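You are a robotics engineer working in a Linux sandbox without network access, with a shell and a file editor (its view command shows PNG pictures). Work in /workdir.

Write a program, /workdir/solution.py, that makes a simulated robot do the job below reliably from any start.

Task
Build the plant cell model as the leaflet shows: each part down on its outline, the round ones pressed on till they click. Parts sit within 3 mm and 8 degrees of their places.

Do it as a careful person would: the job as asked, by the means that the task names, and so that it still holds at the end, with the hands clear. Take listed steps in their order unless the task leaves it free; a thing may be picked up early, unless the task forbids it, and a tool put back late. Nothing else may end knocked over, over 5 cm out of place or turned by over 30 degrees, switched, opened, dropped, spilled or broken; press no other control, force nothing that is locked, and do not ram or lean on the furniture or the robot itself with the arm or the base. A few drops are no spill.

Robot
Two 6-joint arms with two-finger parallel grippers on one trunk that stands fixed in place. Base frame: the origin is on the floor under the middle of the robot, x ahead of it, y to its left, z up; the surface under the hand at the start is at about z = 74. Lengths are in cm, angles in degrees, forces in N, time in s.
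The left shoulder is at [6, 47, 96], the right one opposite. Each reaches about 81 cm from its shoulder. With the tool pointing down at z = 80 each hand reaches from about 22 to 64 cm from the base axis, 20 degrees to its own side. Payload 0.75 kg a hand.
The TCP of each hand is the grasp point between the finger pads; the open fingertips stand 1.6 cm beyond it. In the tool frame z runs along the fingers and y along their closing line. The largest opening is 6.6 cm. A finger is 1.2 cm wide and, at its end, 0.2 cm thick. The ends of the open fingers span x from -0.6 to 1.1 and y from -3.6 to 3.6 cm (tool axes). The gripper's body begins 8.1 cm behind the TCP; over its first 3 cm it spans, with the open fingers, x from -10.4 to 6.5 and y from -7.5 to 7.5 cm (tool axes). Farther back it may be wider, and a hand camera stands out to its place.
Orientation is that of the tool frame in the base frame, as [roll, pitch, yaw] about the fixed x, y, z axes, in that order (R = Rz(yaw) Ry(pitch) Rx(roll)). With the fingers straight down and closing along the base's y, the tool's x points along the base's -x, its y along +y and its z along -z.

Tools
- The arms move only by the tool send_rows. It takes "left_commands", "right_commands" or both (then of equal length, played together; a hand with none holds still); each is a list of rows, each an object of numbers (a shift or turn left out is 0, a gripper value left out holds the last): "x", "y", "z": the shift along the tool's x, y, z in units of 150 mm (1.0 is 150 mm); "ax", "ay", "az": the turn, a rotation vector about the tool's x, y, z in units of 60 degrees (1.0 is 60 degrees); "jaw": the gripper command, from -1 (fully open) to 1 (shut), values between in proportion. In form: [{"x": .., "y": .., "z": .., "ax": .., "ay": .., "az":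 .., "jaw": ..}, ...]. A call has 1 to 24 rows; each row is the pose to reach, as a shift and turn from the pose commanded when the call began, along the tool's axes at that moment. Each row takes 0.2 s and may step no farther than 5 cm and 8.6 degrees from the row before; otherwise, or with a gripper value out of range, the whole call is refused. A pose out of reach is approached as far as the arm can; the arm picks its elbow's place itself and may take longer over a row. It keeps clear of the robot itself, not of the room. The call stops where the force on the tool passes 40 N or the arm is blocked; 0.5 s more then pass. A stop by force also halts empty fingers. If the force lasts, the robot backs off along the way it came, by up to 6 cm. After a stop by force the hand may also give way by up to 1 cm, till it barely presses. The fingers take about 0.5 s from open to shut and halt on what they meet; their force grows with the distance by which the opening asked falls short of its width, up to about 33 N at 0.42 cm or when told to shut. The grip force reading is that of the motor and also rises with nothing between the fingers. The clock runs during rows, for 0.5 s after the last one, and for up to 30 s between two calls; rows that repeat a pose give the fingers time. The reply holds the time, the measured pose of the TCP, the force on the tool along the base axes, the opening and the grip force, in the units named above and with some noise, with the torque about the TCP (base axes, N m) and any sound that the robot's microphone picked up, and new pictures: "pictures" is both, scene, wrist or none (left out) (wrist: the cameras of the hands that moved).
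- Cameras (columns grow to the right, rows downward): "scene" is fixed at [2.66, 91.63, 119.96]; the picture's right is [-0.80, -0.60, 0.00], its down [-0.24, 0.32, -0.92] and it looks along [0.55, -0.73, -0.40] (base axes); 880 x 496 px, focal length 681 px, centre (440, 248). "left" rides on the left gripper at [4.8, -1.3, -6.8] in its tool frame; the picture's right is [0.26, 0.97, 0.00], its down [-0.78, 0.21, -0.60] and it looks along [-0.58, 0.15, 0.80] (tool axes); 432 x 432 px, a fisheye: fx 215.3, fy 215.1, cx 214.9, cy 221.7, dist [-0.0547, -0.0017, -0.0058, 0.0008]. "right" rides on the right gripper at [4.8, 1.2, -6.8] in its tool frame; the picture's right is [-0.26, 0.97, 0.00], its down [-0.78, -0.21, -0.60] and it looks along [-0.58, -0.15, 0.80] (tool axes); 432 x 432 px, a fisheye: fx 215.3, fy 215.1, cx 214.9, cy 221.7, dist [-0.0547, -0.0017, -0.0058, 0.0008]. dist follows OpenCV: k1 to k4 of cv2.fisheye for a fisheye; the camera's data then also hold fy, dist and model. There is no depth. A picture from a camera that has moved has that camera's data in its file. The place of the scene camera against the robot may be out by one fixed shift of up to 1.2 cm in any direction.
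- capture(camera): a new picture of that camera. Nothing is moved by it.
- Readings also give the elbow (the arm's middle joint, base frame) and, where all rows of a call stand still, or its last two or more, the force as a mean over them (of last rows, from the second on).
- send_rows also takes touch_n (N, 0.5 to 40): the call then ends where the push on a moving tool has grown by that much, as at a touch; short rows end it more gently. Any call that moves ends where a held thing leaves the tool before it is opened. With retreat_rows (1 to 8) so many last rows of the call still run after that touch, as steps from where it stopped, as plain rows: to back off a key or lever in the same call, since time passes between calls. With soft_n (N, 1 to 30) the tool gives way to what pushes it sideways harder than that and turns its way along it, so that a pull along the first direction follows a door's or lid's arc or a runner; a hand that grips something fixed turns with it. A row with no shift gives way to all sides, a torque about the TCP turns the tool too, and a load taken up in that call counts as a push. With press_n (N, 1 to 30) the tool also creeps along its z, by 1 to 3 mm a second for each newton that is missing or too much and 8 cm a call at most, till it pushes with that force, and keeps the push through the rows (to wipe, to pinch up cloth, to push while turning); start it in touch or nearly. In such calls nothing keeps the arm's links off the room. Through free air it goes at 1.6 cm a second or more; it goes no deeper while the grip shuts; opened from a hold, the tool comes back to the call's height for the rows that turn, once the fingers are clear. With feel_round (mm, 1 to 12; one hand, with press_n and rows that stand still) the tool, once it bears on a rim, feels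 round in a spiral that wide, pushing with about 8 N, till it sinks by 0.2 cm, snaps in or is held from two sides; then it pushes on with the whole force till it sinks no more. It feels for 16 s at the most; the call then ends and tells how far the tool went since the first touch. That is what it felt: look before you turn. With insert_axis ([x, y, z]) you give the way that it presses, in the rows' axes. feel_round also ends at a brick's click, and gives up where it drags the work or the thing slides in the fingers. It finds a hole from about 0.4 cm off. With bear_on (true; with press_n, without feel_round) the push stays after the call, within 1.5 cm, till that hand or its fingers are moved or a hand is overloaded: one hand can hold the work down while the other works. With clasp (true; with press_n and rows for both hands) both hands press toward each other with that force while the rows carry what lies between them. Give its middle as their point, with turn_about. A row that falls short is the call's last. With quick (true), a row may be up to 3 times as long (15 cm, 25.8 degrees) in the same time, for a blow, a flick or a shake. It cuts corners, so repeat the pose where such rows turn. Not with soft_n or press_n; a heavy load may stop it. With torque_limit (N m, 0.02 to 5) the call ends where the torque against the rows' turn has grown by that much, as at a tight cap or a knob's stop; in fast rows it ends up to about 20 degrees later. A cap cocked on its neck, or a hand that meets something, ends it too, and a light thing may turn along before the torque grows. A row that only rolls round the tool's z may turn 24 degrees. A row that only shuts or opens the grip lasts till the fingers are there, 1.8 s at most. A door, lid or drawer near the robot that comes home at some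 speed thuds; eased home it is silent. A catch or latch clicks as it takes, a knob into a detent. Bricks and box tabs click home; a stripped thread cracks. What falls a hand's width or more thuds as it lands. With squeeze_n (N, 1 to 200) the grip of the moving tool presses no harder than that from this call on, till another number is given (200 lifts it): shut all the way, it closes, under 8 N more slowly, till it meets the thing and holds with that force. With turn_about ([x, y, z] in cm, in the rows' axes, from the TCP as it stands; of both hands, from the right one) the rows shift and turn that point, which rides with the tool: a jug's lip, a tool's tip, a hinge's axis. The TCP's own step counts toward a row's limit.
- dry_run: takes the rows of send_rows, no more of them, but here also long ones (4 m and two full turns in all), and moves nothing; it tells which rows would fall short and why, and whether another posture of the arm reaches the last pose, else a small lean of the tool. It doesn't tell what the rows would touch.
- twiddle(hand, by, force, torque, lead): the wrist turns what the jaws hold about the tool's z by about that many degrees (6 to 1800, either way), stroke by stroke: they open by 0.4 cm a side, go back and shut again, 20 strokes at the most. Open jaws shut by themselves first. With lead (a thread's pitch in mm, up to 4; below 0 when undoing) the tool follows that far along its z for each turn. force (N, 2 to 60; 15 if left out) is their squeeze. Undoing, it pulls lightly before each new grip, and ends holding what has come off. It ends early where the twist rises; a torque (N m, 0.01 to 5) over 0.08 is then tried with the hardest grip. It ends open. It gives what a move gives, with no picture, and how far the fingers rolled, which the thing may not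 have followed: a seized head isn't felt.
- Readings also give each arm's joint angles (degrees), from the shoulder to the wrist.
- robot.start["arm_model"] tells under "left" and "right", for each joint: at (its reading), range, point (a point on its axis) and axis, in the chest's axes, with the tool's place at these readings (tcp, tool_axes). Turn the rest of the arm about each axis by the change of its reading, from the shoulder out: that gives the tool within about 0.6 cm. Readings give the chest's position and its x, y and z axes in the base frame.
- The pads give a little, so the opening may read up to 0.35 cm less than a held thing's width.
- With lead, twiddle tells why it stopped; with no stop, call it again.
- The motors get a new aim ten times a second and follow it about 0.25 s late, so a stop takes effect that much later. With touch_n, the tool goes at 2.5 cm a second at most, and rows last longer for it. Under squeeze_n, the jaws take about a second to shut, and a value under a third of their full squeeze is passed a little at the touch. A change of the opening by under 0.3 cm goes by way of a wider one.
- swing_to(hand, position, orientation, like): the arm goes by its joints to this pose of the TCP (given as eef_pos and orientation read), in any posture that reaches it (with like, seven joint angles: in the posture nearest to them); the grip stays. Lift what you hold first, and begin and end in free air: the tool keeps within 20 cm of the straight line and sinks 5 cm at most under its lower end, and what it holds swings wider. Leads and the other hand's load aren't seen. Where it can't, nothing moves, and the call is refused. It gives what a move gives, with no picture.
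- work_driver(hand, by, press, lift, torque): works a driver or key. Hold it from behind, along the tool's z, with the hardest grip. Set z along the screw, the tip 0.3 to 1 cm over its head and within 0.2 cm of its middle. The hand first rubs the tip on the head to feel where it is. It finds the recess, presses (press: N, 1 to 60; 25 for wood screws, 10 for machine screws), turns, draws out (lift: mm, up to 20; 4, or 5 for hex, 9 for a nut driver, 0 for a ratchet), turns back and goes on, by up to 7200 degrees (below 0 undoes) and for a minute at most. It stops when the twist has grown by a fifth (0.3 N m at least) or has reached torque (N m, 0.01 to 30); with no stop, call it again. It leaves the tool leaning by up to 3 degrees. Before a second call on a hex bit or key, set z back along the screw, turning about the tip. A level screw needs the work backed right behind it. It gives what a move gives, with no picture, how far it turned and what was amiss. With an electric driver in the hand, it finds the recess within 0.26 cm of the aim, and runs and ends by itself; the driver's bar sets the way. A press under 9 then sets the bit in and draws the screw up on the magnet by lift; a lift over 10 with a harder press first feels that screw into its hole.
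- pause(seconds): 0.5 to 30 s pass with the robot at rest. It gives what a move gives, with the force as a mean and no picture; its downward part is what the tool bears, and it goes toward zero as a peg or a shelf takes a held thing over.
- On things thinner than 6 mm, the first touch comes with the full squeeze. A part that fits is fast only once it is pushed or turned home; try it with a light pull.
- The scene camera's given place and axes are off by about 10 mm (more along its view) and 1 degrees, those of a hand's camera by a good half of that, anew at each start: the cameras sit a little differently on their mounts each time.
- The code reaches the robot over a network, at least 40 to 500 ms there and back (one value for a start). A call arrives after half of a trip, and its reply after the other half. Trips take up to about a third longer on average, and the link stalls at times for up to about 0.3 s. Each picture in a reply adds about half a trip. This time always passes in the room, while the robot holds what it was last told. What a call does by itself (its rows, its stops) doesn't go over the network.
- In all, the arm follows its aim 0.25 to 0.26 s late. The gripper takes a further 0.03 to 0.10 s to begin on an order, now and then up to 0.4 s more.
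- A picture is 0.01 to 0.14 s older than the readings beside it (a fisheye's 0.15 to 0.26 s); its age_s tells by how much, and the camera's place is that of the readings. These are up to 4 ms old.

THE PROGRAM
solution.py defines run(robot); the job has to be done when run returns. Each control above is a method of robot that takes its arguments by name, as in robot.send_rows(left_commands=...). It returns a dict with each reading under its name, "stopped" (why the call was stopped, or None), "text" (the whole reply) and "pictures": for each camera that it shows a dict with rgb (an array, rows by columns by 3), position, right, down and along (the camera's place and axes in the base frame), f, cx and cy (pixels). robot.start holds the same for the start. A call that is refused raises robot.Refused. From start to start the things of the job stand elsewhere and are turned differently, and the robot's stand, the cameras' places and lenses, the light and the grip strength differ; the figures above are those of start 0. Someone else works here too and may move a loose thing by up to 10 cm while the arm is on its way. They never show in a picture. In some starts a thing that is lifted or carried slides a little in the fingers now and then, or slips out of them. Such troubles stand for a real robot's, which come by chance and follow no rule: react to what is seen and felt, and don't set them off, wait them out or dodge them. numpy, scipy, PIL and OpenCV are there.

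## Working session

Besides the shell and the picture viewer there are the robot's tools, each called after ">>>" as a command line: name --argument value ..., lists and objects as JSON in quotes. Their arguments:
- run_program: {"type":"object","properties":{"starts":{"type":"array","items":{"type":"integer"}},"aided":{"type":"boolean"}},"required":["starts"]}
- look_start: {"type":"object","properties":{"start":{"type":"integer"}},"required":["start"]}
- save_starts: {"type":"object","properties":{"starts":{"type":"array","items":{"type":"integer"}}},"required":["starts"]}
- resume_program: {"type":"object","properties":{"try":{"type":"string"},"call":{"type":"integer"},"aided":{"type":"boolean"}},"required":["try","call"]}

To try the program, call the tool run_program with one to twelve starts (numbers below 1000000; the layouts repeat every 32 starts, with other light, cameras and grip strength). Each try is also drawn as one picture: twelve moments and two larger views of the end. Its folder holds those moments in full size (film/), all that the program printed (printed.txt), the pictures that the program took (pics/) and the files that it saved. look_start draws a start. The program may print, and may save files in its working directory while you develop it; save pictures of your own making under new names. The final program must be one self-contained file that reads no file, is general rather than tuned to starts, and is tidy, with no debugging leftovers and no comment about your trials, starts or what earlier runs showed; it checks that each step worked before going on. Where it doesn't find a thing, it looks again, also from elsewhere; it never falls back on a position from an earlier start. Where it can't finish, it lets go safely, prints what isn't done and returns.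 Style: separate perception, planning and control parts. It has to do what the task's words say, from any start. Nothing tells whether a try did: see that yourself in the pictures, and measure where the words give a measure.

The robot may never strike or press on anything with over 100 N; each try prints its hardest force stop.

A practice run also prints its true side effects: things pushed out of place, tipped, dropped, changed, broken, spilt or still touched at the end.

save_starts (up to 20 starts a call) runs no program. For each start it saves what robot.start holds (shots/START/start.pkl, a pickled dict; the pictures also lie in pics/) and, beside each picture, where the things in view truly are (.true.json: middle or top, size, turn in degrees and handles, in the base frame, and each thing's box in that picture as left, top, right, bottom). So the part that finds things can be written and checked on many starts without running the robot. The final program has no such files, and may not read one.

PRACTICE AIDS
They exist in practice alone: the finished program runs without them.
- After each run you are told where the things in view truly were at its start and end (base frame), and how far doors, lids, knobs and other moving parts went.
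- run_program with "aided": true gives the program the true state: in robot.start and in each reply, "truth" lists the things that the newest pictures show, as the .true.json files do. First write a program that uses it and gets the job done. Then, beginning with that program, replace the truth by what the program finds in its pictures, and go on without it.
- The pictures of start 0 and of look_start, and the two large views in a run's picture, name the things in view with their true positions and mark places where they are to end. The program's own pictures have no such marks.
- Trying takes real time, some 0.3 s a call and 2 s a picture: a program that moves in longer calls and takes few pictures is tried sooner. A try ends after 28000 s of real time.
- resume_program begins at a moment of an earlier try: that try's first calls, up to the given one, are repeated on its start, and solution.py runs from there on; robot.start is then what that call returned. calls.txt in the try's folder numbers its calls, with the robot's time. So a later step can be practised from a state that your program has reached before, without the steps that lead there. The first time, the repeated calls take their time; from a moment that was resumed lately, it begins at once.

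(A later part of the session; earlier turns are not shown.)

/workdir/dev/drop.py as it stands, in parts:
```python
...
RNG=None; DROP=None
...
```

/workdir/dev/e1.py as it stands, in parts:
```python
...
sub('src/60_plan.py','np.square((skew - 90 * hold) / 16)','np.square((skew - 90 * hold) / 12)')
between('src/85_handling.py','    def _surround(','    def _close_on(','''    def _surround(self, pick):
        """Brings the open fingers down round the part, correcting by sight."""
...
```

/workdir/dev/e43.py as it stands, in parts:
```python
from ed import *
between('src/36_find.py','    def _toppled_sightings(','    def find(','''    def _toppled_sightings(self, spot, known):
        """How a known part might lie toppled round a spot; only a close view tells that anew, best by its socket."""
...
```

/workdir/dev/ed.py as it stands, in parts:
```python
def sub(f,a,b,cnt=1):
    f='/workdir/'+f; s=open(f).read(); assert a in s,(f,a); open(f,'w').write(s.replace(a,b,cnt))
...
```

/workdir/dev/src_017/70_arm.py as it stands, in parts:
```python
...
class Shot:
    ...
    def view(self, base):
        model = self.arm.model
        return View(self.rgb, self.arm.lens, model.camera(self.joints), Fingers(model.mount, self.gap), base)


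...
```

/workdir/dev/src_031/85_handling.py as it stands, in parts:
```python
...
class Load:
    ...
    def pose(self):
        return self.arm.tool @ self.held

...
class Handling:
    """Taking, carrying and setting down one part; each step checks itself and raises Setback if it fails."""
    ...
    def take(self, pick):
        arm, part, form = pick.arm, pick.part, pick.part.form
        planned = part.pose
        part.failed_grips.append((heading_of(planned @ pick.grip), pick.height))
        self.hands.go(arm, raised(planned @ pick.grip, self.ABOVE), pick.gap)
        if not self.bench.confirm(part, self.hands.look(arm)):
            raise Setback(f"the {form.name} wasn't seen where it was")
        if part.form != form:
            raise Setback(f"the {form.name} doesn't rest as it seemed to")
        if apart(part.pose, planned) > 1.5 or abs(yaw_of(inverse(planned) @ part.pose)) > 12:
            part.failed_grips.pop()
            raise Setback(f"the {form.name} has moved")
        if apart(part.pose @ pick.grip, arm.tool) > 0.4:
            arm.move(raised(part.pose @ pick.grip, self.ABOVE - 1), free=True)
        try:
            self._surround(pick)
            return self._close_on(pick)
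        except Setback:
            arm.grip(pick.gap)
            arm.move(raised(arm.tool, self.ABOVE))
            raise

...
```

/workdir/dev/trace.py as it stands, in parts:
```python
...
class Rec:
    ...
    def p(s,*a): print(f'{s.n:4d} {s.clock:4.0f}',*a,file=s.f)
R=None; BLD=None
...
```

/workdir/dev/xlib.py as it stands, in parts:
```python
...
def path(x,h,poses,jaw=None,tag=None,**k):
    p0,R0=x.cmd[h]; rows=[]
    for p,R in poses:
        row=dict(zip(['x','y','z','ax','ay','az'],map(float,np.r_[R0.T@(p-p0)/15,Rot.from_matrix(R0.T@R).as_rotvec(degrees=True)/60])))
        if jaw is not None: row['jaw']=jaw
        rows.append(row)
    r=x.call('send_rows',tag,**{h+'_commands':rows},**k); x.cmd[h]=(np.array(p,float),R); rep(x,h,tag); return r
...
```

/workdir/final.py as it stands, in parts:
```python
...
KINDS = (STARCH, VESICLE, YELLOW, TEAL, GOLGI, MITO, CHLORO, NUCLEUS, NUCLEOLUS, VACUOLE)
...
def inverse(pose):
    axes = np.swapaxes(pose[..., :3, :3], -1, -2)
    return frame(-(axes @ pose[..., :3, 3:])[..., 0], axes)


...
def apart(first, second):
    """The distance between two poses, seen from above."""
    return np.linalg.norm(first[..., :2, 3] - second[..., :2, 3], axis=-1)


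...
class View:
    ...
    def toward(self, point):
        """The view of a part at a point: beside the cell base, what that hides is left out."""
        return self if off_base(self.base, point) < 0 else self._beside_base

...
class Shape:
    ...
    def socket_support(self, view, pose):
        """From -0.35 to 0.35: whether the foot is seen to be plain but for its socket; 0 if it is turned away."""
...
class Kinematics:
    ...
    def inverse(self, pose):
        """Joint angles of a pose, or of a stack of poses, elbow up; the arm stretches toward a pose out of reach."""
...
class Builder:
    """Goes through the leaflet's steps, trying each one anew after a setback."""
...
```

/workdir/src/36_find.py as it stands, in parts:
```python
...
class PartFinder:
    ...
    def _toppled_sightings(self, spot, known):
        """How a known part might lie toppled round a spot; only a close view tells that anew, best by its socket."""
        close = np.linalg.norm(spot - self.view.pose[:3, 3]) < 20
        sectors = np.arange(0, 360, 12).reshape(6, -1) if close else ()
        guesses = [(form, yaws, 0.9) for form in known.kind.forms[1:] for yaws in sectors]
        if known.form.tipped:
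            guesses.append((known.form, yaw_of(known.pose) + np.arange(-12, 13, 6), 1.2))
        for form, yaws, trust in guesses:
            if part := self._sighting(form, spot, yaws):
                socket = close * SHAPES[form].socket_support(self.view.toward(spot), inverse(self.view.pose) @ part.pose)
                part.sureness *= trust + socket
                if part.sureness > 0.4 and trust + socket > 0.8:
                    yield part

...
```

```bash
cd /workdir; python3 - <<'E'
import sys; sys.path.insert(0,'dev')
from ed import *
sub('src/36_find.py','''        close = np.linalg.norm(spot - self.view.pose[:3, 3]) < 20
''','''        view = self.view.toward(spot)
        close = np.linalg.norm(spot - view.pose[:3, 3]) < 20
''')
sub('src/36_find.py','socket_support(self.view.toward(spot), inverse(self.view.pose) @ part.pose)','socket_support(view, inverse(view.pose) @ part.pose)')
sub('src/85_handling.py','if apart(part.pose, planned) > 1.5 or','if apart(part.pose, planned) > 1.0 or')
E
cat > dev/drop2.py <<'E'
LIMIT=1250; DROPS=0
_carry=Handling.carry
def _c(s,load,pose):
    global RNG,DROP,DROPS
    if RNG is None: RNG=np.random.default_rng(int(abs(load.arm.joints).sum()*1000)%9999)
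    if not hasattr(load,'tried'):
        load.tried=1
        if DROPS<3 and not load.form.tipped and RNG.random()<.16: DROPS+=1; DROP=load.width; R.p('DROPPING',load.form.name)
    try: return _carry(s,load,pose)
    finally: DROP=None
Handling.carry=_c
_adv=Builder._advance
def _a(s,slot):
    odd=[(t['name'],t['centre'],t['tilt']) for t in R.truth or [] if t.get('tilt',0)>4 and any(k.name in t['name'] for k in KINDS)]
    if odd: R.p('ODD',odd)
    return _adv(s,slot)
Builder._advance=_a
E
./mk.sh "dev/drop.py dev/drop2.py"; python3 dev/lint.py | head -2; mkdir -p dev/src_034; cp src/*.py dev/src_034
```

```text
2697 solution.py
lines 2578 over120: []
no docstring: []
```

>>> run_program --starts '[0,2,3,5,6,8,9,11,14,17,19,23]' --aided true

```text
start 0: the program ran to its end; ended at 1768 s after 825 calls; force stops 0; side effects: none; picture: runs/034_start0/film.png
truly, at the start (base frame, cm): cell base middle [56.8, 11.7, 75.3], turned -95.0 degrees; blue vacuole middle [51.5, -14.9, 75.9], turned 162.0 degrees; green chloroplast middle [37.8, -1.7, 74.9], turned -10.0 degrees; green chloroplast middle [37.9, 47.6, 74.9], turned 82.0 degrees; green chloroplast middle [32.6, -20.1, 74.9], turned -150.0 degrees; orange mitochondrion middle [34.9, 35.1, 74.9], turned -164.0 degrees; orange mitochondrion middle [44.7, -31.6, 74.9], turned 8.0 degrees; orange mitochondrion middle [76.1, 50.3, 74.9], turned -48.0 degrees; pink golgi body middle [41.7, -8.6, 74.9], turned 176.0 degrees; teal reticulum middle [56.0, 35.6, 75.5], turned -133.0 degrees; yellow reticulum middle [50.7, 49.9, 75.5], turned -93.0 degrees; purple nucleus middle [66.6, 35.6, 76.0], turned 31.0 degrees; red vesicle middle [58.5, 44.8, 75.5], turned -76.0 degrees; red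 vesicle middle [63.9, -9.3, 75.5], turned 47.0 degrees; white starch grain middle [39.6, -27.3, 75.0], turned -90.0 degrees; black nucleolus middle [76.8, 43.2, 74.8], turned -83.0 degrees
truly, at the end (base frame, cm): cell base middle [35.6, 12.1, 75.3], turned -94.0 degrees; blue vacuole middle [35.5, 9.0, 77.3], turned -93.0 degrees; green chloroplast middle [41.7, 3.9, 76.9], turned -109.0 degrees; green chloroplast middle [43.4, 15.8, 76.9], turned -86.0 degrees; green chloroplast middle [34.8, 0.9, 76.9], turned -4.0 degrees; orange mitochondrion middle [43.5, 21.6, 76.9], turned 116.0 degrees; orange mitochondrion middle [28.3, 5.4, 76.9], turned -104.0 degrees; orange mitochondrion middle [41.9, 9.9, 76.9], turned 106.0 degrees; pink golgi body middle [29.0, 11.8, 76.9], turned -83.0 degrees; teal reticulum middle [32.6, 21.2, 76.9], turned 79.0 degrees; yellow reticulum middle [28.4, 19.2, 76.9], turned -94.0 degrees; purple nucleus middle [38.0, 20.6, 77.5], turned -137.0 degrees; red vesicle middle [29.4, 1.5, 76.9], turned 116.0 degrees; red vesicle middle [31.6, 15.8, 76.9], turned 75.0 degrees; white starch grain middle [39.4, 15.5, 77.0], turned 59.0 degrees; black nucleolus middle [38.0, 20.6, 79.1], turned 111.0 degrees

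start 2: the program ran to its end; ended at 1160 s after 663 calls; force stops 0; side effects: none; picture: runs/034_start2/film.png
truly, at the start (base frame, cm): cell base middle [47.6, 2.6, 75.3], turned -176.0 degrees; blue vacuole middle [55.4, -31.5, 75.9], turned -9.0 degrees; green chloroplast middle [38.9, -40.1, 74.9], turned -137.0 degrees; green chloroplast middle [35.2, 21.7, 74.9], turned 142.0 degrees; green chloroplast middle [35.1, -13.9, 74.9], turned 156.0 degrees; orange mitochondrion middle [56.6, 43.9, 74.9], turned 6.0 degrees; orange mitochondrion middle [47.8, -42.7, 74.9], turned -64.0 degrees; orange mitochondrion middle [68.4, 37.4, 74.9], turned -102.0 degrees; pink golgi body middle [47.6, -13.2, 74.9], turned 17.0 degrees; teal reticulum middle [52.4, 36.4, 75.5], turned 57.0 degrees; yellow reticulum middle [37.1, 40.0, 74.9], turned -130.0 degrees; purple nucleus middle [55.3, 26.4, 76.0], turned -105.0 degrees; red vesicle middle [54.4, 18.5, 74.9], turned 18.0 degrees; red vesicle middle [33.9, -20.0, 74.9], turned -175.0 degrees; white starch grain middle [37.0, -34.4, 75.0], turned 109.0 degrees; black nucleolus middle [43.7, 35.0, 75.4], turned -88.0 degrees
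truly, at the end (base frame, cm): cell base middle [39.2, 2.0, 75.3], turned -177.0 degrees; blue vacuole middle [36.0, 1.9, 77.3], turned -177.0 degrees; green chloroplast middle [31.8, -5.0, 76.9], turned 168.0 degrees; green chloroplast middle [27.9, 1.3, 76.9], turned 93.0 degrees; green chloroplast middle [43.9, -5.3, 76.9], turned 11.0 degrees; orange mitochondrion middle [31.7, 8.3, 76.9], turned -9.0 degrees; orange mitochondrion middle [37.8, -4.5, 76.9], turned -157.0 degrees; orange mitochondrion middle [49.6, -4.6, 76.9], turned -146.0 degrees; pink golgi body middle [38.1, 8.5, 76.9], turned 13.0 degrees; teal reticulum middle [47.8, 6.0, 76.9], turned 175.0 degrees; yellow reticulum middle [45.3, 10.1, 76.9], turned 3.0 degrees; purple nucleus middle [47.9, 0.7, 77.5], turned -130.0 degrees; red vesicle middle [42.4, 6.4, 76.9], turned 131.0 degrees; red vesicle middle [27.9, 6.8, 76.9], turned 74.0 degrees; white starch grain middle [43.0, -1.4, 77.0], turned -173.0 degrees; black nucleolus middle [47.9, 0.7, 79.1], turned -26.0 degrees

start 3: the program ran to its end; ended at 1314 s after 601 calls; force stops 0; side effects: none; picture: runs/034_start3/film.png
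truly, at the start (base frame, cm): cell base middle [42.5, 0.4, 75.3], turned -10.0 degrees; blue vacuole middle [51.9, -30.2, 75.9], turned -67.0 degrees; green chloroplast middle [44.1, -43.6, 74.9], turned -156.0 degrees; green chloroplast middle [41.2, 37.5, 75.5], turned -87.0 degrees; green chloroplast middle [58.0, -18.5, 75.5], turned -32.0 degrees; orange mitochondrion middle [63.8, 17.2, 74.9], turned -104.0 degrees; orange mitochondrion middle [42.3, -30.8, 75.5], turned 121.0 degrees; orange mitochondrion middle [34.4, 25.8, 74.9], turned 136.0 degrees; pink golgi body middle [65.1, -39.8, 74.9], turned 86.0 degrees; teal reticulum middle [45.2, 25.9, 75.5], turned -26.0 degrees; yellow reticulum middle [68.9, 31.8, 74.9], turned -77.0 degrees; purple nucleus middle [69.1, 41.9, 75.4], turned -18.0 degrees; red vesicle middle [52.5, 30.3, 75.5], turned -33.0 degrees; red vesicle middle [64.0, -12.4, 74.9], turned -62.0 degrees; white starch grain middle [36.6, -18.2, 75.0], turned 74.0 degrees; black nucleolus middle [55.8, 25.0, 75.4], turned -34.0 degrees
truly, at the end (base frame, cm): cell base middle [39.7, -0.1, 75.3], turned -10.0 degrees; blue vacuole middle [51.8, -30.2, 75.9], turned -67.0 degrees; green chloroplast middle [44.1, -43.6, 74.9], turned -156.0 degrees; green chloroplast middle [37.0, 8.0, 76.9], turned -2.0 degrees; green chloroplast middle [48.0, 4.1, 77.3], turned -25.0 degrees; orange mitochondrion middle [42.7, 5.9, 76.9], turned -170.0 degrees; orange mitochondrion middle [45.6, -8.1, 76.9], turned 158.0 degrees; orange mitochondrion middle [31.2, 8.8, 76.9], turned 19.0 degrees; pink golgi body middle [39.3, -6.7, 76.9], turned -1.0 degrees; teal reticulum middle [30.4, -2.1, 76.9], turned -19.0 degrees; yellow reticulum middle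 [31.9, -6.5, 76.9], turned -11.0 degrees; purple nucleus middle [69.1, 41.9, 75.4], turned -18.0 degrees; red vesicle middle [35.6, -3.6, 76.9], turned -60.0 degrees; red vesicle middle [49.5, -7.5, 76.9], turned -61.0 degrees; white starch grain middle [36.8, 4.1, 77.0], turned 4.0 degrees; black nucleolus middle [56.0, 25.2, 75.4], turned -33.0 degrees
Stopped, because the fingers didn't get round the chloroplast.
Not in place: chloroplast, chloroplast, nucleus, nucleolus, vacuole

start 5: the program ran to its end; ended at 1095 s after 701 calls; force stops 0; side effects: none; picture: runs/034_start5/film.png
truly, at the start (base frame, cm): cell base middle [45.2, 7.1, 75.3], turned -175.0 degrees; blue vacuole middle [53.0, -32.7, 75.9], turned 159.0 degrees; green chloroplast middle [34.0, -17.4, 74.9], turned -5.0 degrees; green chloroplast middle [42.6, 25.0, 75.5], turned 102.0 degrees; green chloroplast middle [60.4, -23.8, 75.5], turned 109.0 degrees; orange mitochondrion middle [34.7, 32.4, 74.9], turned 130.0 degrees; orange mitochondrion middle [34.7, -33.6, 74.9], turned -133.0 degrees; orange mitochondrion middle [68.7, 35.1, 74.9], turned -52.0 degrees; pink golgi body middle [35.1, -40.7, 74.9], turned 155.0 degrees; teal reticulum middle [37.2, 49.4, 74.9], turned 134.0 degrees; yellow reticulum middle [46.8, 25.9, 75.5], turned -102.0 degrees; purple nucleus middle [45.9, 39.7, 76.0], turned -101.0 degrees; red vesicle middle [64.0, 19.5, 74.9], turned 124.0 degrees; red vesicle middle [63.6, -12.0, 74.9], turned 8.0 degrees; white starch grain middle [63.4, -41.4, 75.0], turned -136.0 degrees; black nucleolus middle [47.4, 33.5, 75.4], turned -123.0 degrees
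truly, at the end (base frame, cm): cell base middle [40.2, 6.8, 75.3], turned -176.0 degrees; blue vacuole middle [37.0, 6.7, 77.3], turned -176.0 degrees; green chloroplast middle [32.9, -0.3, 76.9], turned -11.0 degrees; green chloroplast middle [28.9, 6.0, 76.9], turned 94.0 degrees; green chloroplast middle [44.9, -0.3, 76.9], turned 12.0 degrees; orange mitochondrion middle [32.5, 13.1, 76.9], turned 172.0 degrees; orange mitochondrion middle [50.7, 0.4, 76.9], turned -147.0 degrees; orange mitochondrion middle [38.8, 0.3, 76.9], turned 24.0 degrees; pink golgi body middle [38.9, 13.3, 76.9], turned 14.0 degrees; teal reticulum middle [48.7, 11.1, 76.9], turned 176.0 degrees; yellow reticulum middle [46.2, 15.0, 76.9], turned -175.0 degrees; purple nucleus middle [48.9, 5.7, 77.5], turned -128.0 degrees; red vesicle middle [43.2, 11.3, 76.9], turned 91.0 degrees; red vesicle middle [28.8, 11.5, 76.9], turned 57.0 degrees; white starch grain middle [44.0, 3.5, 77.0], turned -57.0 degrees; black nucleolus middle [48.9, 5.7, 79.1], turned -148.0 degrees

start 6: the program ran to its end; ended at 1437 s after 828 calls; force stops 0; side effects: none; picture: runs/034_start6/film.png
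truly, at the start (base frame, cm): cell base middle [51.8, -18.3, 75.3], turned 87.0 degrees; blue vacuole middle [57.0, -51.5, 75.9], turned -5.0 degrees; green chloroplast middle [35.6, -33.4, 74.9], turned -153.0 degrees; green chloroplast middle [28.1, 12.3, 74.9], turned 47.0 degrees; green chloroplast middle [59.5, -42.0, 75.5], turned 5.0 degrees; orange mitochondrion middle [37.4, 26.7, 74.9], turned 57.0 degrees; orange mitochondrion middle [36.6, -23.4, 74.9], turned -77.0 degrees; orange mitochondrion middle [32.6, -8.2, 74.9], turned -56.0 degrees; pink golgi body middle [24.6, -37.4, 74.9], turned 88.0 degrees; teal reticulum middle [62.1, 15.2, 75.5], turned -80.0 degrees; yellow reticulum middle [34.7, 4.7, 74.9], turned -160.0 degrees; purple nucleus middle [68.7, 10.6, 75.4], turned -161.0 degrees; red vesicle middle [46.1, 31.4, 74.9], turned -112.0 degrees; red vesicle middle [51.5, -61.7, 74.9], turned -4.0 degrees; white starch grain middle [44.3, -47.8, 75.6], turned 106.0 degrees; black nucleolus middle [56.4, 8.4, 75.4], turned -30.0 degrees
truly, at the end (base frame, cm): cell base middle [37.2, -18.4, 75.3], turned 86.0 degrees; blue vacuole middle [37.5, -15.2, 77.3], turned 87.0 degrees; green chloroplast middle [37.9, -7.1, 76.9], turned 177.0 degrees; green chloroplast middle [31.1, -10.2, 76.9], turned 72.0 degrees; green chloroplast middle [29.5, -22.1, 76.9], turned 94.0 degrees; orange mitochondrion middle [44.5, -11.6, 76.9], turned 74.0 degrees; orange mitochondrion middle [29.4, -27.9, 76.9], turned -63.0 degrees; orange mitochondrion middle [30.9, -16.2, 76.9], turned -74.0 degrees; pink golgi body middle [43.8, -18.0, 76.9], turned 95.0 degrees; teal reticulum middle [40.3, -27.4, 76.9], turned -101.0 degrees; yellow reticulum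 middle [44.5, -25.5, 76.9], turned -94.0 degrees; purple nucleus middle [34.9, -26.9, 77.5], turned 12.0 degrees; red vesicle middle [43.4, -7.8, 76.9], turned 173.0 degrees; red vesicle middle [41.2, -22.1, 76.9], turned -38.0 degrees; white starch grain middle [33.4, -21.8, 77.0], turned -107.0 degrees; black nucleolus middle [34.9, -26.9, 79.1], turned -78.0 degrees

start 8: the program ran to its end; ended at 942 s after 510 calls; force stops 0; side effects: none; picture: runs/034_start8/film.png
truly, at the start (base frame, cm): cell base middle [48.2, -0.7, 75.3], turned -171.0 degrees; blue vacuole middle [59.2, -25.5, 75.9], turned -38.0 degrees; green chloroplast middle [43.2, -43.3, 74.9], turned 75.0 degrees; green chloroplast middle [48.9, 32.8, 75.5], turned 151.0 degrees; green chloroplast middle [43.4, -25.4, 75.5], turned -44.0 degrees; orange mitochondrion middle [60.0, 39.0, 75.5], turned -121.0 degrees; orange mitochondrion middle [29.6, -26.7, 74.9], turned -8.0 degrees; orange mitochondrion middle [48.7, 19.7, 74.9], turned -162.0 degrees; pink golgi body middle [31.5, -36.4, 74.9], turned -40.0 degrees; teal reticulum middle [69.8, 42.7, 74.9], turned -72.0 degrees; yellow reticulum middle [30.1, 16.2, 74.9], turned 15.0 degrees; purple nucleus middle [68.4, 29.7, 75.4], turned -40.0 degrees; red vesicle middle [23.7, 25.4, 74.9], turned 92.0 degrees; red vesicle middle [38.5, -19.7, 74.9], turned 156.0 degrees; white starch grain middle [50.6, -25.3, 75.6], turned 26.0 degrees; black nucleolus middle [61.5, 24.4, 75.4], turned -45.0 degrees
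truly, at the end (base frame, cm): cell base middle [40.6, -0.4, 75.3], turned -171.0 degrees; blue vacuole middle [37.4, -0.9, 77.3], turned -171.0 degrees; green chloroplast middle [33.9, -8.1, 76.9], turned -6.0 degrees; green chloroplast middle [29.4, -2.2, 76.9], turned 99.0 degrees; green chloroplast middle [45.9, -7.1, 76.9], turned -163.0 degrees; orange mitochondrion middle [51.6, -5.9, 76.9], turned -141.0 degrees; orange mitochondrion middle [39.8, -7.0, 76.9], turned 29.0 degrees; orange mitochondrion middle [32.4, 5.1, 76.9], turned 178.0 degrees; pink golgi body middle [38.7, 6.0, 76.9], turned -161.0 degrees; teal reticulum middle [48.7, 4.6, 76.9], turned 1.0 degrees; yellow reticulum middle [45.8, 8.3, 76.9], turned 9.0 degrees; purple nucleus middle [49.3, -0.8, 77.5], turned -83.0 degrees; red vesicle middle [43.2, 4.3, 76.9], turned -49.0 degrees; red vesicle middle [28.8, 3.3, 76.9], turned 104.0 degrees; white starch grain middle [44.7, -3.4, 77.0], turned 29.0 degrees; black nucleolus middle [49.3, -0.8, 79.1], turned -36.0 degrees

start 9: the program ran to its end; ended at 899 s after 508 calls; force stops 0; side effects: none; picture: runs/034_start9/film.png
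truly, at the start (base frame, cm): cell base middle [48.4, 4.3, 75.3], turned -157.0 degrees; blue vacuole middle [59.0, -29.7, 75.9], turned -8.0 degrees; green chloroplast middle [42.4, -18.2, 75.5], turned -6.0 degrees; green chloroplast middle [48.5, 24.1, 75.5], turned -14.0 degrees; green chloroplast middle [49.7, -42.7, 74.9], turned 148.0 degrees; orange mitochondrion middle [46.9, 37.8, 75.5], turned -103.0 degrees; orange mitochondrion middle [33.9, -42.2, 74.9], turned -52.0 degrees; orange mitochondrion middle [36.5, 24.4, 74.9], turned 106.0 degrees; pink golgi body middle [47.7, -30.1, 75.5], turned 112.0 degrees; teal reticulum middle [60.4, 39.6, 75.5], turned -71.0 degrees; yellow reticulum middle [30.8, 25.0, 74.9], turned -58.0 degrees; purple nucleus middle [72.0, 33.0, 75.4], turned 17.0 degrees; red vesicle middle [73.7, 27.2, 74.9], turned -161.0 degrees; red vesicle middle [32.3, -24.8, 74.9], turned -66.0 degrees; white starch grain middle [32.7, -15.6, 75.0], turned 157.0 degrees; black nucleolus middle [53.6, 39.9, 75.4], turned 129.0 degrees
truly, at the end (base frame, cm): cell base middle [40.9, 4.4, 75.3], turned -157.0 degrees; blue vacuole middle [38.0, 3.2, 77.3], turned 23.0 degrees; green chloroplast middle [47.7, -0.9, 76.9], turned 30.0 degrees; green chloroplast middle [30.6, 0.0, 76.9], turned -67.0 degrees; green chloroplast middle [36.4, -4.7, 76.9], turned -172.0 degrees; orange mitochondrion middle [53.0, 1.6, 76.9], turned 53.0 degrees; orange mitochondrion middle [41.8, -2.2, 76.9], turned -137.0 degrees; orange mitochondrion middle [31.7, 7.8, 76.9], turned -169.0 degrees; pink golgi body middle [37.6, 10.2, 76.9], turned -147.0 degrees; teal reticulum middle [47.7, 11.1, 76.9], turned -165.0 degrees; yellow reticulum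 middle [44.0, 14.0, 76.9], turned 23.0 degrees; purple nucleus middle [49.6, 6.1, 77.5], turned -7.0 degrees; red vesicle middle [42.4, 9.6, 76.9], turned -109.0 degrees; red vesicle middle [28.7, 5.1, 76.9], turned 63.0 degrees; white starch grain middle [45.7, 2.5, 77.0], turned -119.0 degrees; black nucleolus middle [49.6, 6.1, 79.1], turned 62.0 degrees

start 11: the program ran to its end; ended at 790 s after 476 calls; force stops 0; side effects: none; picture: runs/034_start11/film.png
truly, at the start (base frame, cm): cell base middle [39.7, -1.0, 75.3], turned -90.0 degrees; blue vacuole middle [57.0, -36.5, 75.9], turned -5.0 degrees; green chloroplast middle [55.2, -23.6, 75.5], turned -143.0 degrees; green chloroplast middle [52.1, 19.0, 75.5], turned -157.0 degrees; green chloroplast middle [49.3, -19.6, 74.9], turned -10.0 degrees; orange mitochondrion middle [42.1, 21.1, 75.5], turned -165.0 degrees; orange mitochondrion middle [48.0, -47.8, 74.9], turned 165.0 degrees; orange mitochondrion middle [49.2, 32.1, 75.5], turned 80.0 degrees; pink golgi body middle [24.6, -33.4, 74.9], turned 175.0 degrees; teal reticulum middle [43.4, 33.2, 75.5], turned -70.0 degrees; yellow reticulum middle [42.0, 46.5, 74.9], turned 117.0 degrees; purple nucleus middle [60.6, 34.9, 76.0], turned 92.0 degrees; red vesicle middle [49.2, -26.3, 75.5], turned -90.0 degrees; white starch grain middle [66.8, -31.7, 75.0], turned 108.0 degrees; black nucleolus middle [46.9, 20.6, 75.4], turned -43.0 degrees; parts board middle [52.0, 27.5, 74.5], turned -90.0 degrees
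truly, at the end (base frame, cm): cell base middle [39.7, -1.0, 75.3], turned -90.0 degrees; blue vacuole middle [39.7, -4.2, 77.3], turned 90.0 degrees; green chloroplast middle [39.7, -12.3, 76.9], turned -180.0 degrees; green chloroplast middle [47.2, 3.1, 76.9], turned 97.0 degrees; green chloroplast middle [46.2, -8.8, 76.9], turned 75.0 degrees; orange mitochondrion middle [46.9, 8.9, 76.9], turned 120.0 degrees; orange mitochondrion middle [32.8, -8.2, 76.9], turned -102.0 degrees; orange mitochondrion middle [46.1, -2.9, 76.9], turned 110.0 degrees; pink golgi body middle [33.1, -1.8, 76.9], turned 100.0 degrees; teal reticulum middle [36.1, 7.8, 76.9], turned -98.0 degrees; yellow reticulum middle [32.0, 5.6, 76.9], turned 90.0 degrees; purple nucleus middle [41.5, 7.6, 77.5], turned 46.0 degrees; red vesicle middle [35.5, 2.4, 76.9], turned -28.0 degrees; red vesicle middle [34.1, -12.0, 76.9], turned -66.0 degrees; white starch grain middle [43.3, 2.6, 77.0], turned 168.0 degrees; black nucleolus middle [41.5, 7.6, 79.1], turned -88.0 degrees

start 14: the program ran to its end; ended at 1845 s after 1024 calls; force stops 1, the hardest at 40 N; side effects: none; picture: runs/034_start14/film.png
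truly, at the start (base frame, cm): cell base middle [52.8, 7.4, 75.3], turned -89.0 degrees; blue vacuole middle [43.6, -18.3, 75.9], turned 90.0 degrees; green chloroplast middle [35.1, -13.6, 74.9], turned -120.0 degrees; green chloroplast middle [74.0, 34.7, 74.9], turned 64.0 degrees; green chloroplast middle [39.1, -34.3, 74.9], turned 130.0 degrees; orange mitochondrion middle [32.7, 31.6, 74.9], turned -10.0 degrees; orange mitochondrion middle [60.0, -40.3, 74.9], turned 102.0 degrees; orange mitochondrion middle [48.9, 43.2, 75.5], turned 103.0 degrees; pink golgi body middle [50.4, -19.8, 75.5], turned -89.0 degrees; teal reticulum middle [52.8, 31.6, 75.5], turned -103.0 degrees; yellow reticulum middle [23.5, 32.1, 74.9], turned -22.0 degrees; purple nucleus middle [35.0, 14.5, 75.4], turned 128.0 degrees; red vesicle middle [60.9, 34.6, 75.5], turned 157.0 degrees; red vesicle middle [29.1, -18.2, 74.9], turned -116.0 degrees; white starch grain middle [48.6, -35.9, 75.0], turned -38.0 degrees; black nucleolus middle [61.5, 25.5, 74.8], turned -140.0 degrees
truly, at the end (base frame, cm): cell base middle [37.3, 7.6, 75.3], turned -88.0 degrees; blue vacuole middle [43.6, -18.3, 75.9], turned 90.0 degrees; green chloroplast middle [37.6, -3.7, 76.9], turned -178.0 degrees; green chloroplast middle [44.7, 12.0, 76.9], turned -80.0 degrees; green chloroplast middle [44.1, 0.0, 76.9], turned 77.0 degrees; orange mitochondrion middle [43.8, 6.0, 76.9], turned -68.0 degrees; orange mitochondrion middle [30.7, 0.2, 76.9], turned -100.0 degrees; orange mitochondrion middle [44.2, 17.8, 76.9], turned 122.0 degrees; pink golgi body middle [30.8, 6.7, 76.9], turned -78.0 degrees; teal reticulum middle [33.4, 16.3, 76.9], turned 84.0 degrees; yellow reticulum middle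 [29.4, 13.9, 76.9], turned -88.0 degrees; purple nucleus middle [38.8, 16.3, 77.5], turned 80.0 degrees; red vesicle middle [33.0, 10.9, 76.9], turned 113.0 degrees; red vesicle middle [32.1, -3.6, 76.9], turned -130.0 degrees; white starch grain middle [40.8, 11.3, 77.0], turned 101.0 degrees; black nucleolus middle [41.2, 18.7, 76.9], turned 31.0 degrees
Stopped, because the nucleolus doesn't rest as it seemed to.
Not in place: nucleolus, vacuole

start 17: the program ran to its end; ended at 1759 s after 938 calls; force stops 0; side effects: none; picture: runs/034_start17/film.png
truly, at the start (base frame, cm): cell base middle [52.7, -15.5, 75.3], turned -88.0 degrees; blue vacuole middle [36.3, -51.7, 75.3], turned -94.0 degrees; green chloroplast middle [53.7, -61.9, 74.9], turned 177.0 degrees; green chloroplast middle [27.8, -2.0, 74.9], turned 50.0 degrees; green chloroplast middle [55.0, -53.9, 75.5], turned 23.0 degrees; orange mitochondrion middle [68.8, 14.5, 74.9], turned 65.0 degrees; orange mitochondrion middle [35.1, -34.8, 74.9], turned 73.0 degrees; orange mitochondrion middle [34.9, 7.5, 74.9], turned 70.0 degrees; pink golgi body middle [63.0, -61.9, 74.9], turned -24.0 degrees; teal reticulum middle [52.1, 5.1, 75.5], turned 7.0 degrees; yellow reticulum middle [27.9, 10.6, 74.9], turned -169.0 degrees; purple nucleus middle [49.4, 12.5, 76.0], turned 43.0 degrees; red vesicle middle [34.7, 12.2, 74.9], turned 140.0 degrees; red vesicle middle [43.4, -62.4, 74.9], turned -54.0 degrees; white starch grain middle [43.5, -34.6, 75.0], turned 80.0 degrees; black nucleolus middle [43.6, 20.5, 75.4], turned 5.0 degrees
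truly, at the end (base frame, cm): cell base middle [36.9, -15.8, 75.3], turned -90.0 degrees; blue vacuole middle [37.0, -19.0, 77.3], turned 90.0 degrees; green chloroplast middle [43.6, -23.6, 76.9], turned -105.0 degrees; green chloroplast middle [37.0, -27.1, 76.9], turned 0.0 degrees; green chloroplast middle [44.4, -11.6, 76.9], turned 98.0 degrees; orange mitochondrion middle [43.3, -17.6, 76.9], turned -70.0 degrees; orange mitochondrion middle [30.1, -23.0, 76.9], turned 78.0 degrees; orange mitochondrion middle [44.1, -5.7, 76.9], turned 120.0 degrees; pink golgi body middle [30.4, -16.6, 76.9], turned 100.0 degrees; teal reticulum middle [33.3, -7.0, 76.9], turned 82.0 degrees; yellow reticulum middle [29.2, -9.2, 76.9], turned -90.0 degrees; purple nucleus middle [38.7, -7.2, 77.5], turned 30.0 degrees; red vesicle middle [32.7, -12.4, 76.9], turned 34.0 degrees; red vesicle middle [31.5, -26.8, 76.9], turned 44.0 degrees; white starch grain middle [40.5, -12.2, 77.0], turned 80.0 degrees; black nucleolus middle [38.7, -7.2, 79.1], turned 75.0 degrees

start 19: the program ran to its end; ended at 1002 s after 652 calls; force stops 0; side effects: none; picture: runs/034_start19/film.png
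truly, at the start (base frame, cm): cell base middle [52.1, -6.6, 75.3], turned -87.0 degrees; blue vacuole middle [59.9, -39.6, 75.9], turned -46.0 degrees; green chloroplast middle [63.4, -51.1, 74.9], turned -159.0 degrees; green chloroplast middle [71.1, 22.3, 74.9], turned 47.0 degrees; green chloroplast middle [29.0, -38.4, 74.9], turned -62.0 degrees; orange mitochondrion middle [33.0, 17.8, 74.9], turned -147.0 degrees; orange mitochondrion middle [33.8, -31.0, 74.9], turned -24.0 degrees; orange mitochondrion middle [47.5, 35.4, 74.9], turned 0.0 degrees; pink golgi body middle [44.1, -40.9, 75.5], turned -161.0 degrees; teal reticulum middle [73.6, 34.4, 74.9], turned 120.0 degrees; yellow reticulum middle [47.6, 21.7, 75.5], turned 93.0 degrees; purple nucleus middle [60.1, 14.9, 76.0], turned 158.0 degrees; red vesicle middle [41.1, 13.9, 75.5], turned 41.0 degrees; red vesicle middle [55.4, -28.9, 75.5], turned 115.0 degrees; white starch grain middle [36.1, -6.7, 75.0], turned -70.0 degrees; black nucleolus middle [31.6, -9.2, 74.8], turned 12.0 degrees
truly, at the end (base frame, cm): cell base middle [37.6, -6.7, 75.3], turned -88.0 degrees; blue vacuole middle [37.8, -9.9, 77.3], turned -88.0 degrees; green chloroplast middle [44.5, -14.2, 76.9], turned -103.0 degrees; green chloroplast middle [45.0, -2.3, 76.9], turned -80.0 degrees; green chloroplast middle [38.0, -18.0, 76.9], turned 2.0 degrees; orange mitochondrion middle [44.1, -8.3, 76.9], turned -68.0 degrees; orange mitochondrion middle [31.1, -14.1, 76.9], turned 80.0 degrees; orange mitochondrion middle [44.5, 3.5, 76.9], turned -58.0 degrees; pink golgi body middle [31.1, -7.7, 76.9], turned -77.0 degrees; teal reticulum middle [33.7, 2.0, 76.9], turned -96.0 degrees; yellow reticulum middle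 [29.7, -0.4, 76.9], turned 92.0 degrees; purple nucleus middle [39.1, 2.0, 77.5], turned 133.0 degrees; red vesicle middle [33.3, -3.4, 76.9], turned 10.0 degrees; red vesicle middle [32.5, -17.9, 76.9], turned 174.0 degrees; white starch grain middle [41.1, -3.0, 77.0], turned 112.0 degrees; black nucleolus middle [39.1, 2.0, 79.1], turned 10.0 degrees

start 23: the program ran to its end; ended at 981 s after 515 calls; force stops 0; side effects: none; picture: runs/034_start23/film.png
truly, at the start (base frame, cm): cell base middle [56.0, 7.8, 75.3], turned -91.0 degrees; blue vacuole middle [62.0, -26.5, 75.9], turned -5.0 degrees; green chloroplast middle [35.4, -16.3, 74.9], turned -101.0 degrees; green chloroplast middle [36.8, 9.4, 74.9], turned -114.0 degrees; green chloroplast middle [56.2, -16.0, 75.5], turned 174.0 degrees; orange mitochondrion middle [64.1, 34.5, 75.5], turned 105.0 degrees; orange mitochondrion middle [39.0, -34.0, 74.9], turned 130.0 degrees; orange mitochondrion middle [52.4, 43.2, 75.5], turned 72.0 degrees; pink golgi body middle [33.4, -24.4, 74.9], turned -109.0 degrees; teal reticulum middle [38.2, 26.2, 74.9], turned -49.0 degrees; yellow reticulum middle [34.4, 38.2, 74.9], turned -48.0 degrees; purple nucleus middle [43.5, 53.9, 75.4], turned -45.0 degrees; red vesicle middle [60.2, 43.3, 75.5], turned 156.0 degrees; red vesicle middle [43.3, -17.1, 74.9], turned 70.0 degrees; white starch grain middle [65.6, -33.3, 75.0], turned -10.0 degrees; black nucleolus middle [43.0, 45.2, 74.8], turned -8.0 degrees
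truly, at the end (base frame, cm): cell base middle [37.4, 8.1, 75.3], turned -91.0 degrees; blue vacuole middle [37.3, 4.9, 77.3], turned 90.0 degrees; green chloroplast middle [37.3, -3.2, 76.9], turned 179.0 degrees; green chloroplast middle [44.9, 12.2, 76.9], turned -83.0 degrees; green chloroplast middle [44.0, 0.2, 76.9], turned -105.0 degrees; orange mitochondrion middle [43.8, 6.2, 76.9], turned 110.0 degrees; orange mitochondrion middle [30.6, 1.0, 76.9], turned 78.0 degrees; orange mitochondrion middle [44.7, 18.0, 76.9], turned -60.0 degrees; pink golgi body middle [30.9, 7.4, 76.9], turned -80.0 degrees; teal reticulum middle [33.9, 16.9, 76.9], turned 82.0 degrees; yellow reticulum middle [29.7, 14.7, 76.9], turned -90.0 degrees; purple nucleus middle [39.3, 16.7, 77.5], turned 165.0 degrees; red vesicle middle [33.2, 11.5, 76.9], turned -98.0 degrees; red vesicle middle [31.8, -2.9, 76.9], turned 173.0 degrees; white starch grain middle [41.0, 11.6, 77.0], turned 65.0 degrees; black nucleolus middle [39.3, 16.7, 79.1], turned -99.0 degrees
```

```bash
cd /workdir; cat mk.sh; cat l.sh; wc -l src/*.py
```

```text
#!/bin/bash
cd /workdir; for f in src/*.py; do python3 -c "import sys;print(open('$f').read().strip()+'\n\n')"; done | python3 -c "import sys;print(sys.stdin.read().strip())" > final.py
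if [ "$1" = final ]; then cp final.py solution.py; else cat final.py dev/trace.py $1 > solution.py; fi
python3 -c "exec(open('solution.py').read())" && wc -l solution.py
#!/bin/bash
cd /workdir; python3 dev/l1.py "$@" | sed -E 's/INSPECT (s[01][.0-9]+ ){15}INSPECTED 15//' | grep -vE '^ *[0-9]+ [a-z]+ [LR] t[0-9]+ (SET *|FIT[0-9]+ t[0-9]+ (v[-.0-9]+ |snap |s[01][.0-9]+ ){1,7}OK *)$' | sed -E 's/(s[01]\.[0-9]+ ){6,}/.. /' | grep -v '^$' | cut -c1-${W:-260}
    20 src/00_head.py
   137 src/10_kit.py
   137 src/20_geom.py
   231 src/30_view.py
   136 src/32_base.py
   129 src/34_part.py
   236 src/36_find.py
    76 src/38_terrain.py
    89 src/40_bench.py
   141 src/50_kin.py
   377 src/60_plan.py
   219 src/70_arm.py
   194 src/80_skills.py
   308 src/85_handling.py
   131 src/90_main.py
  2561 total
```

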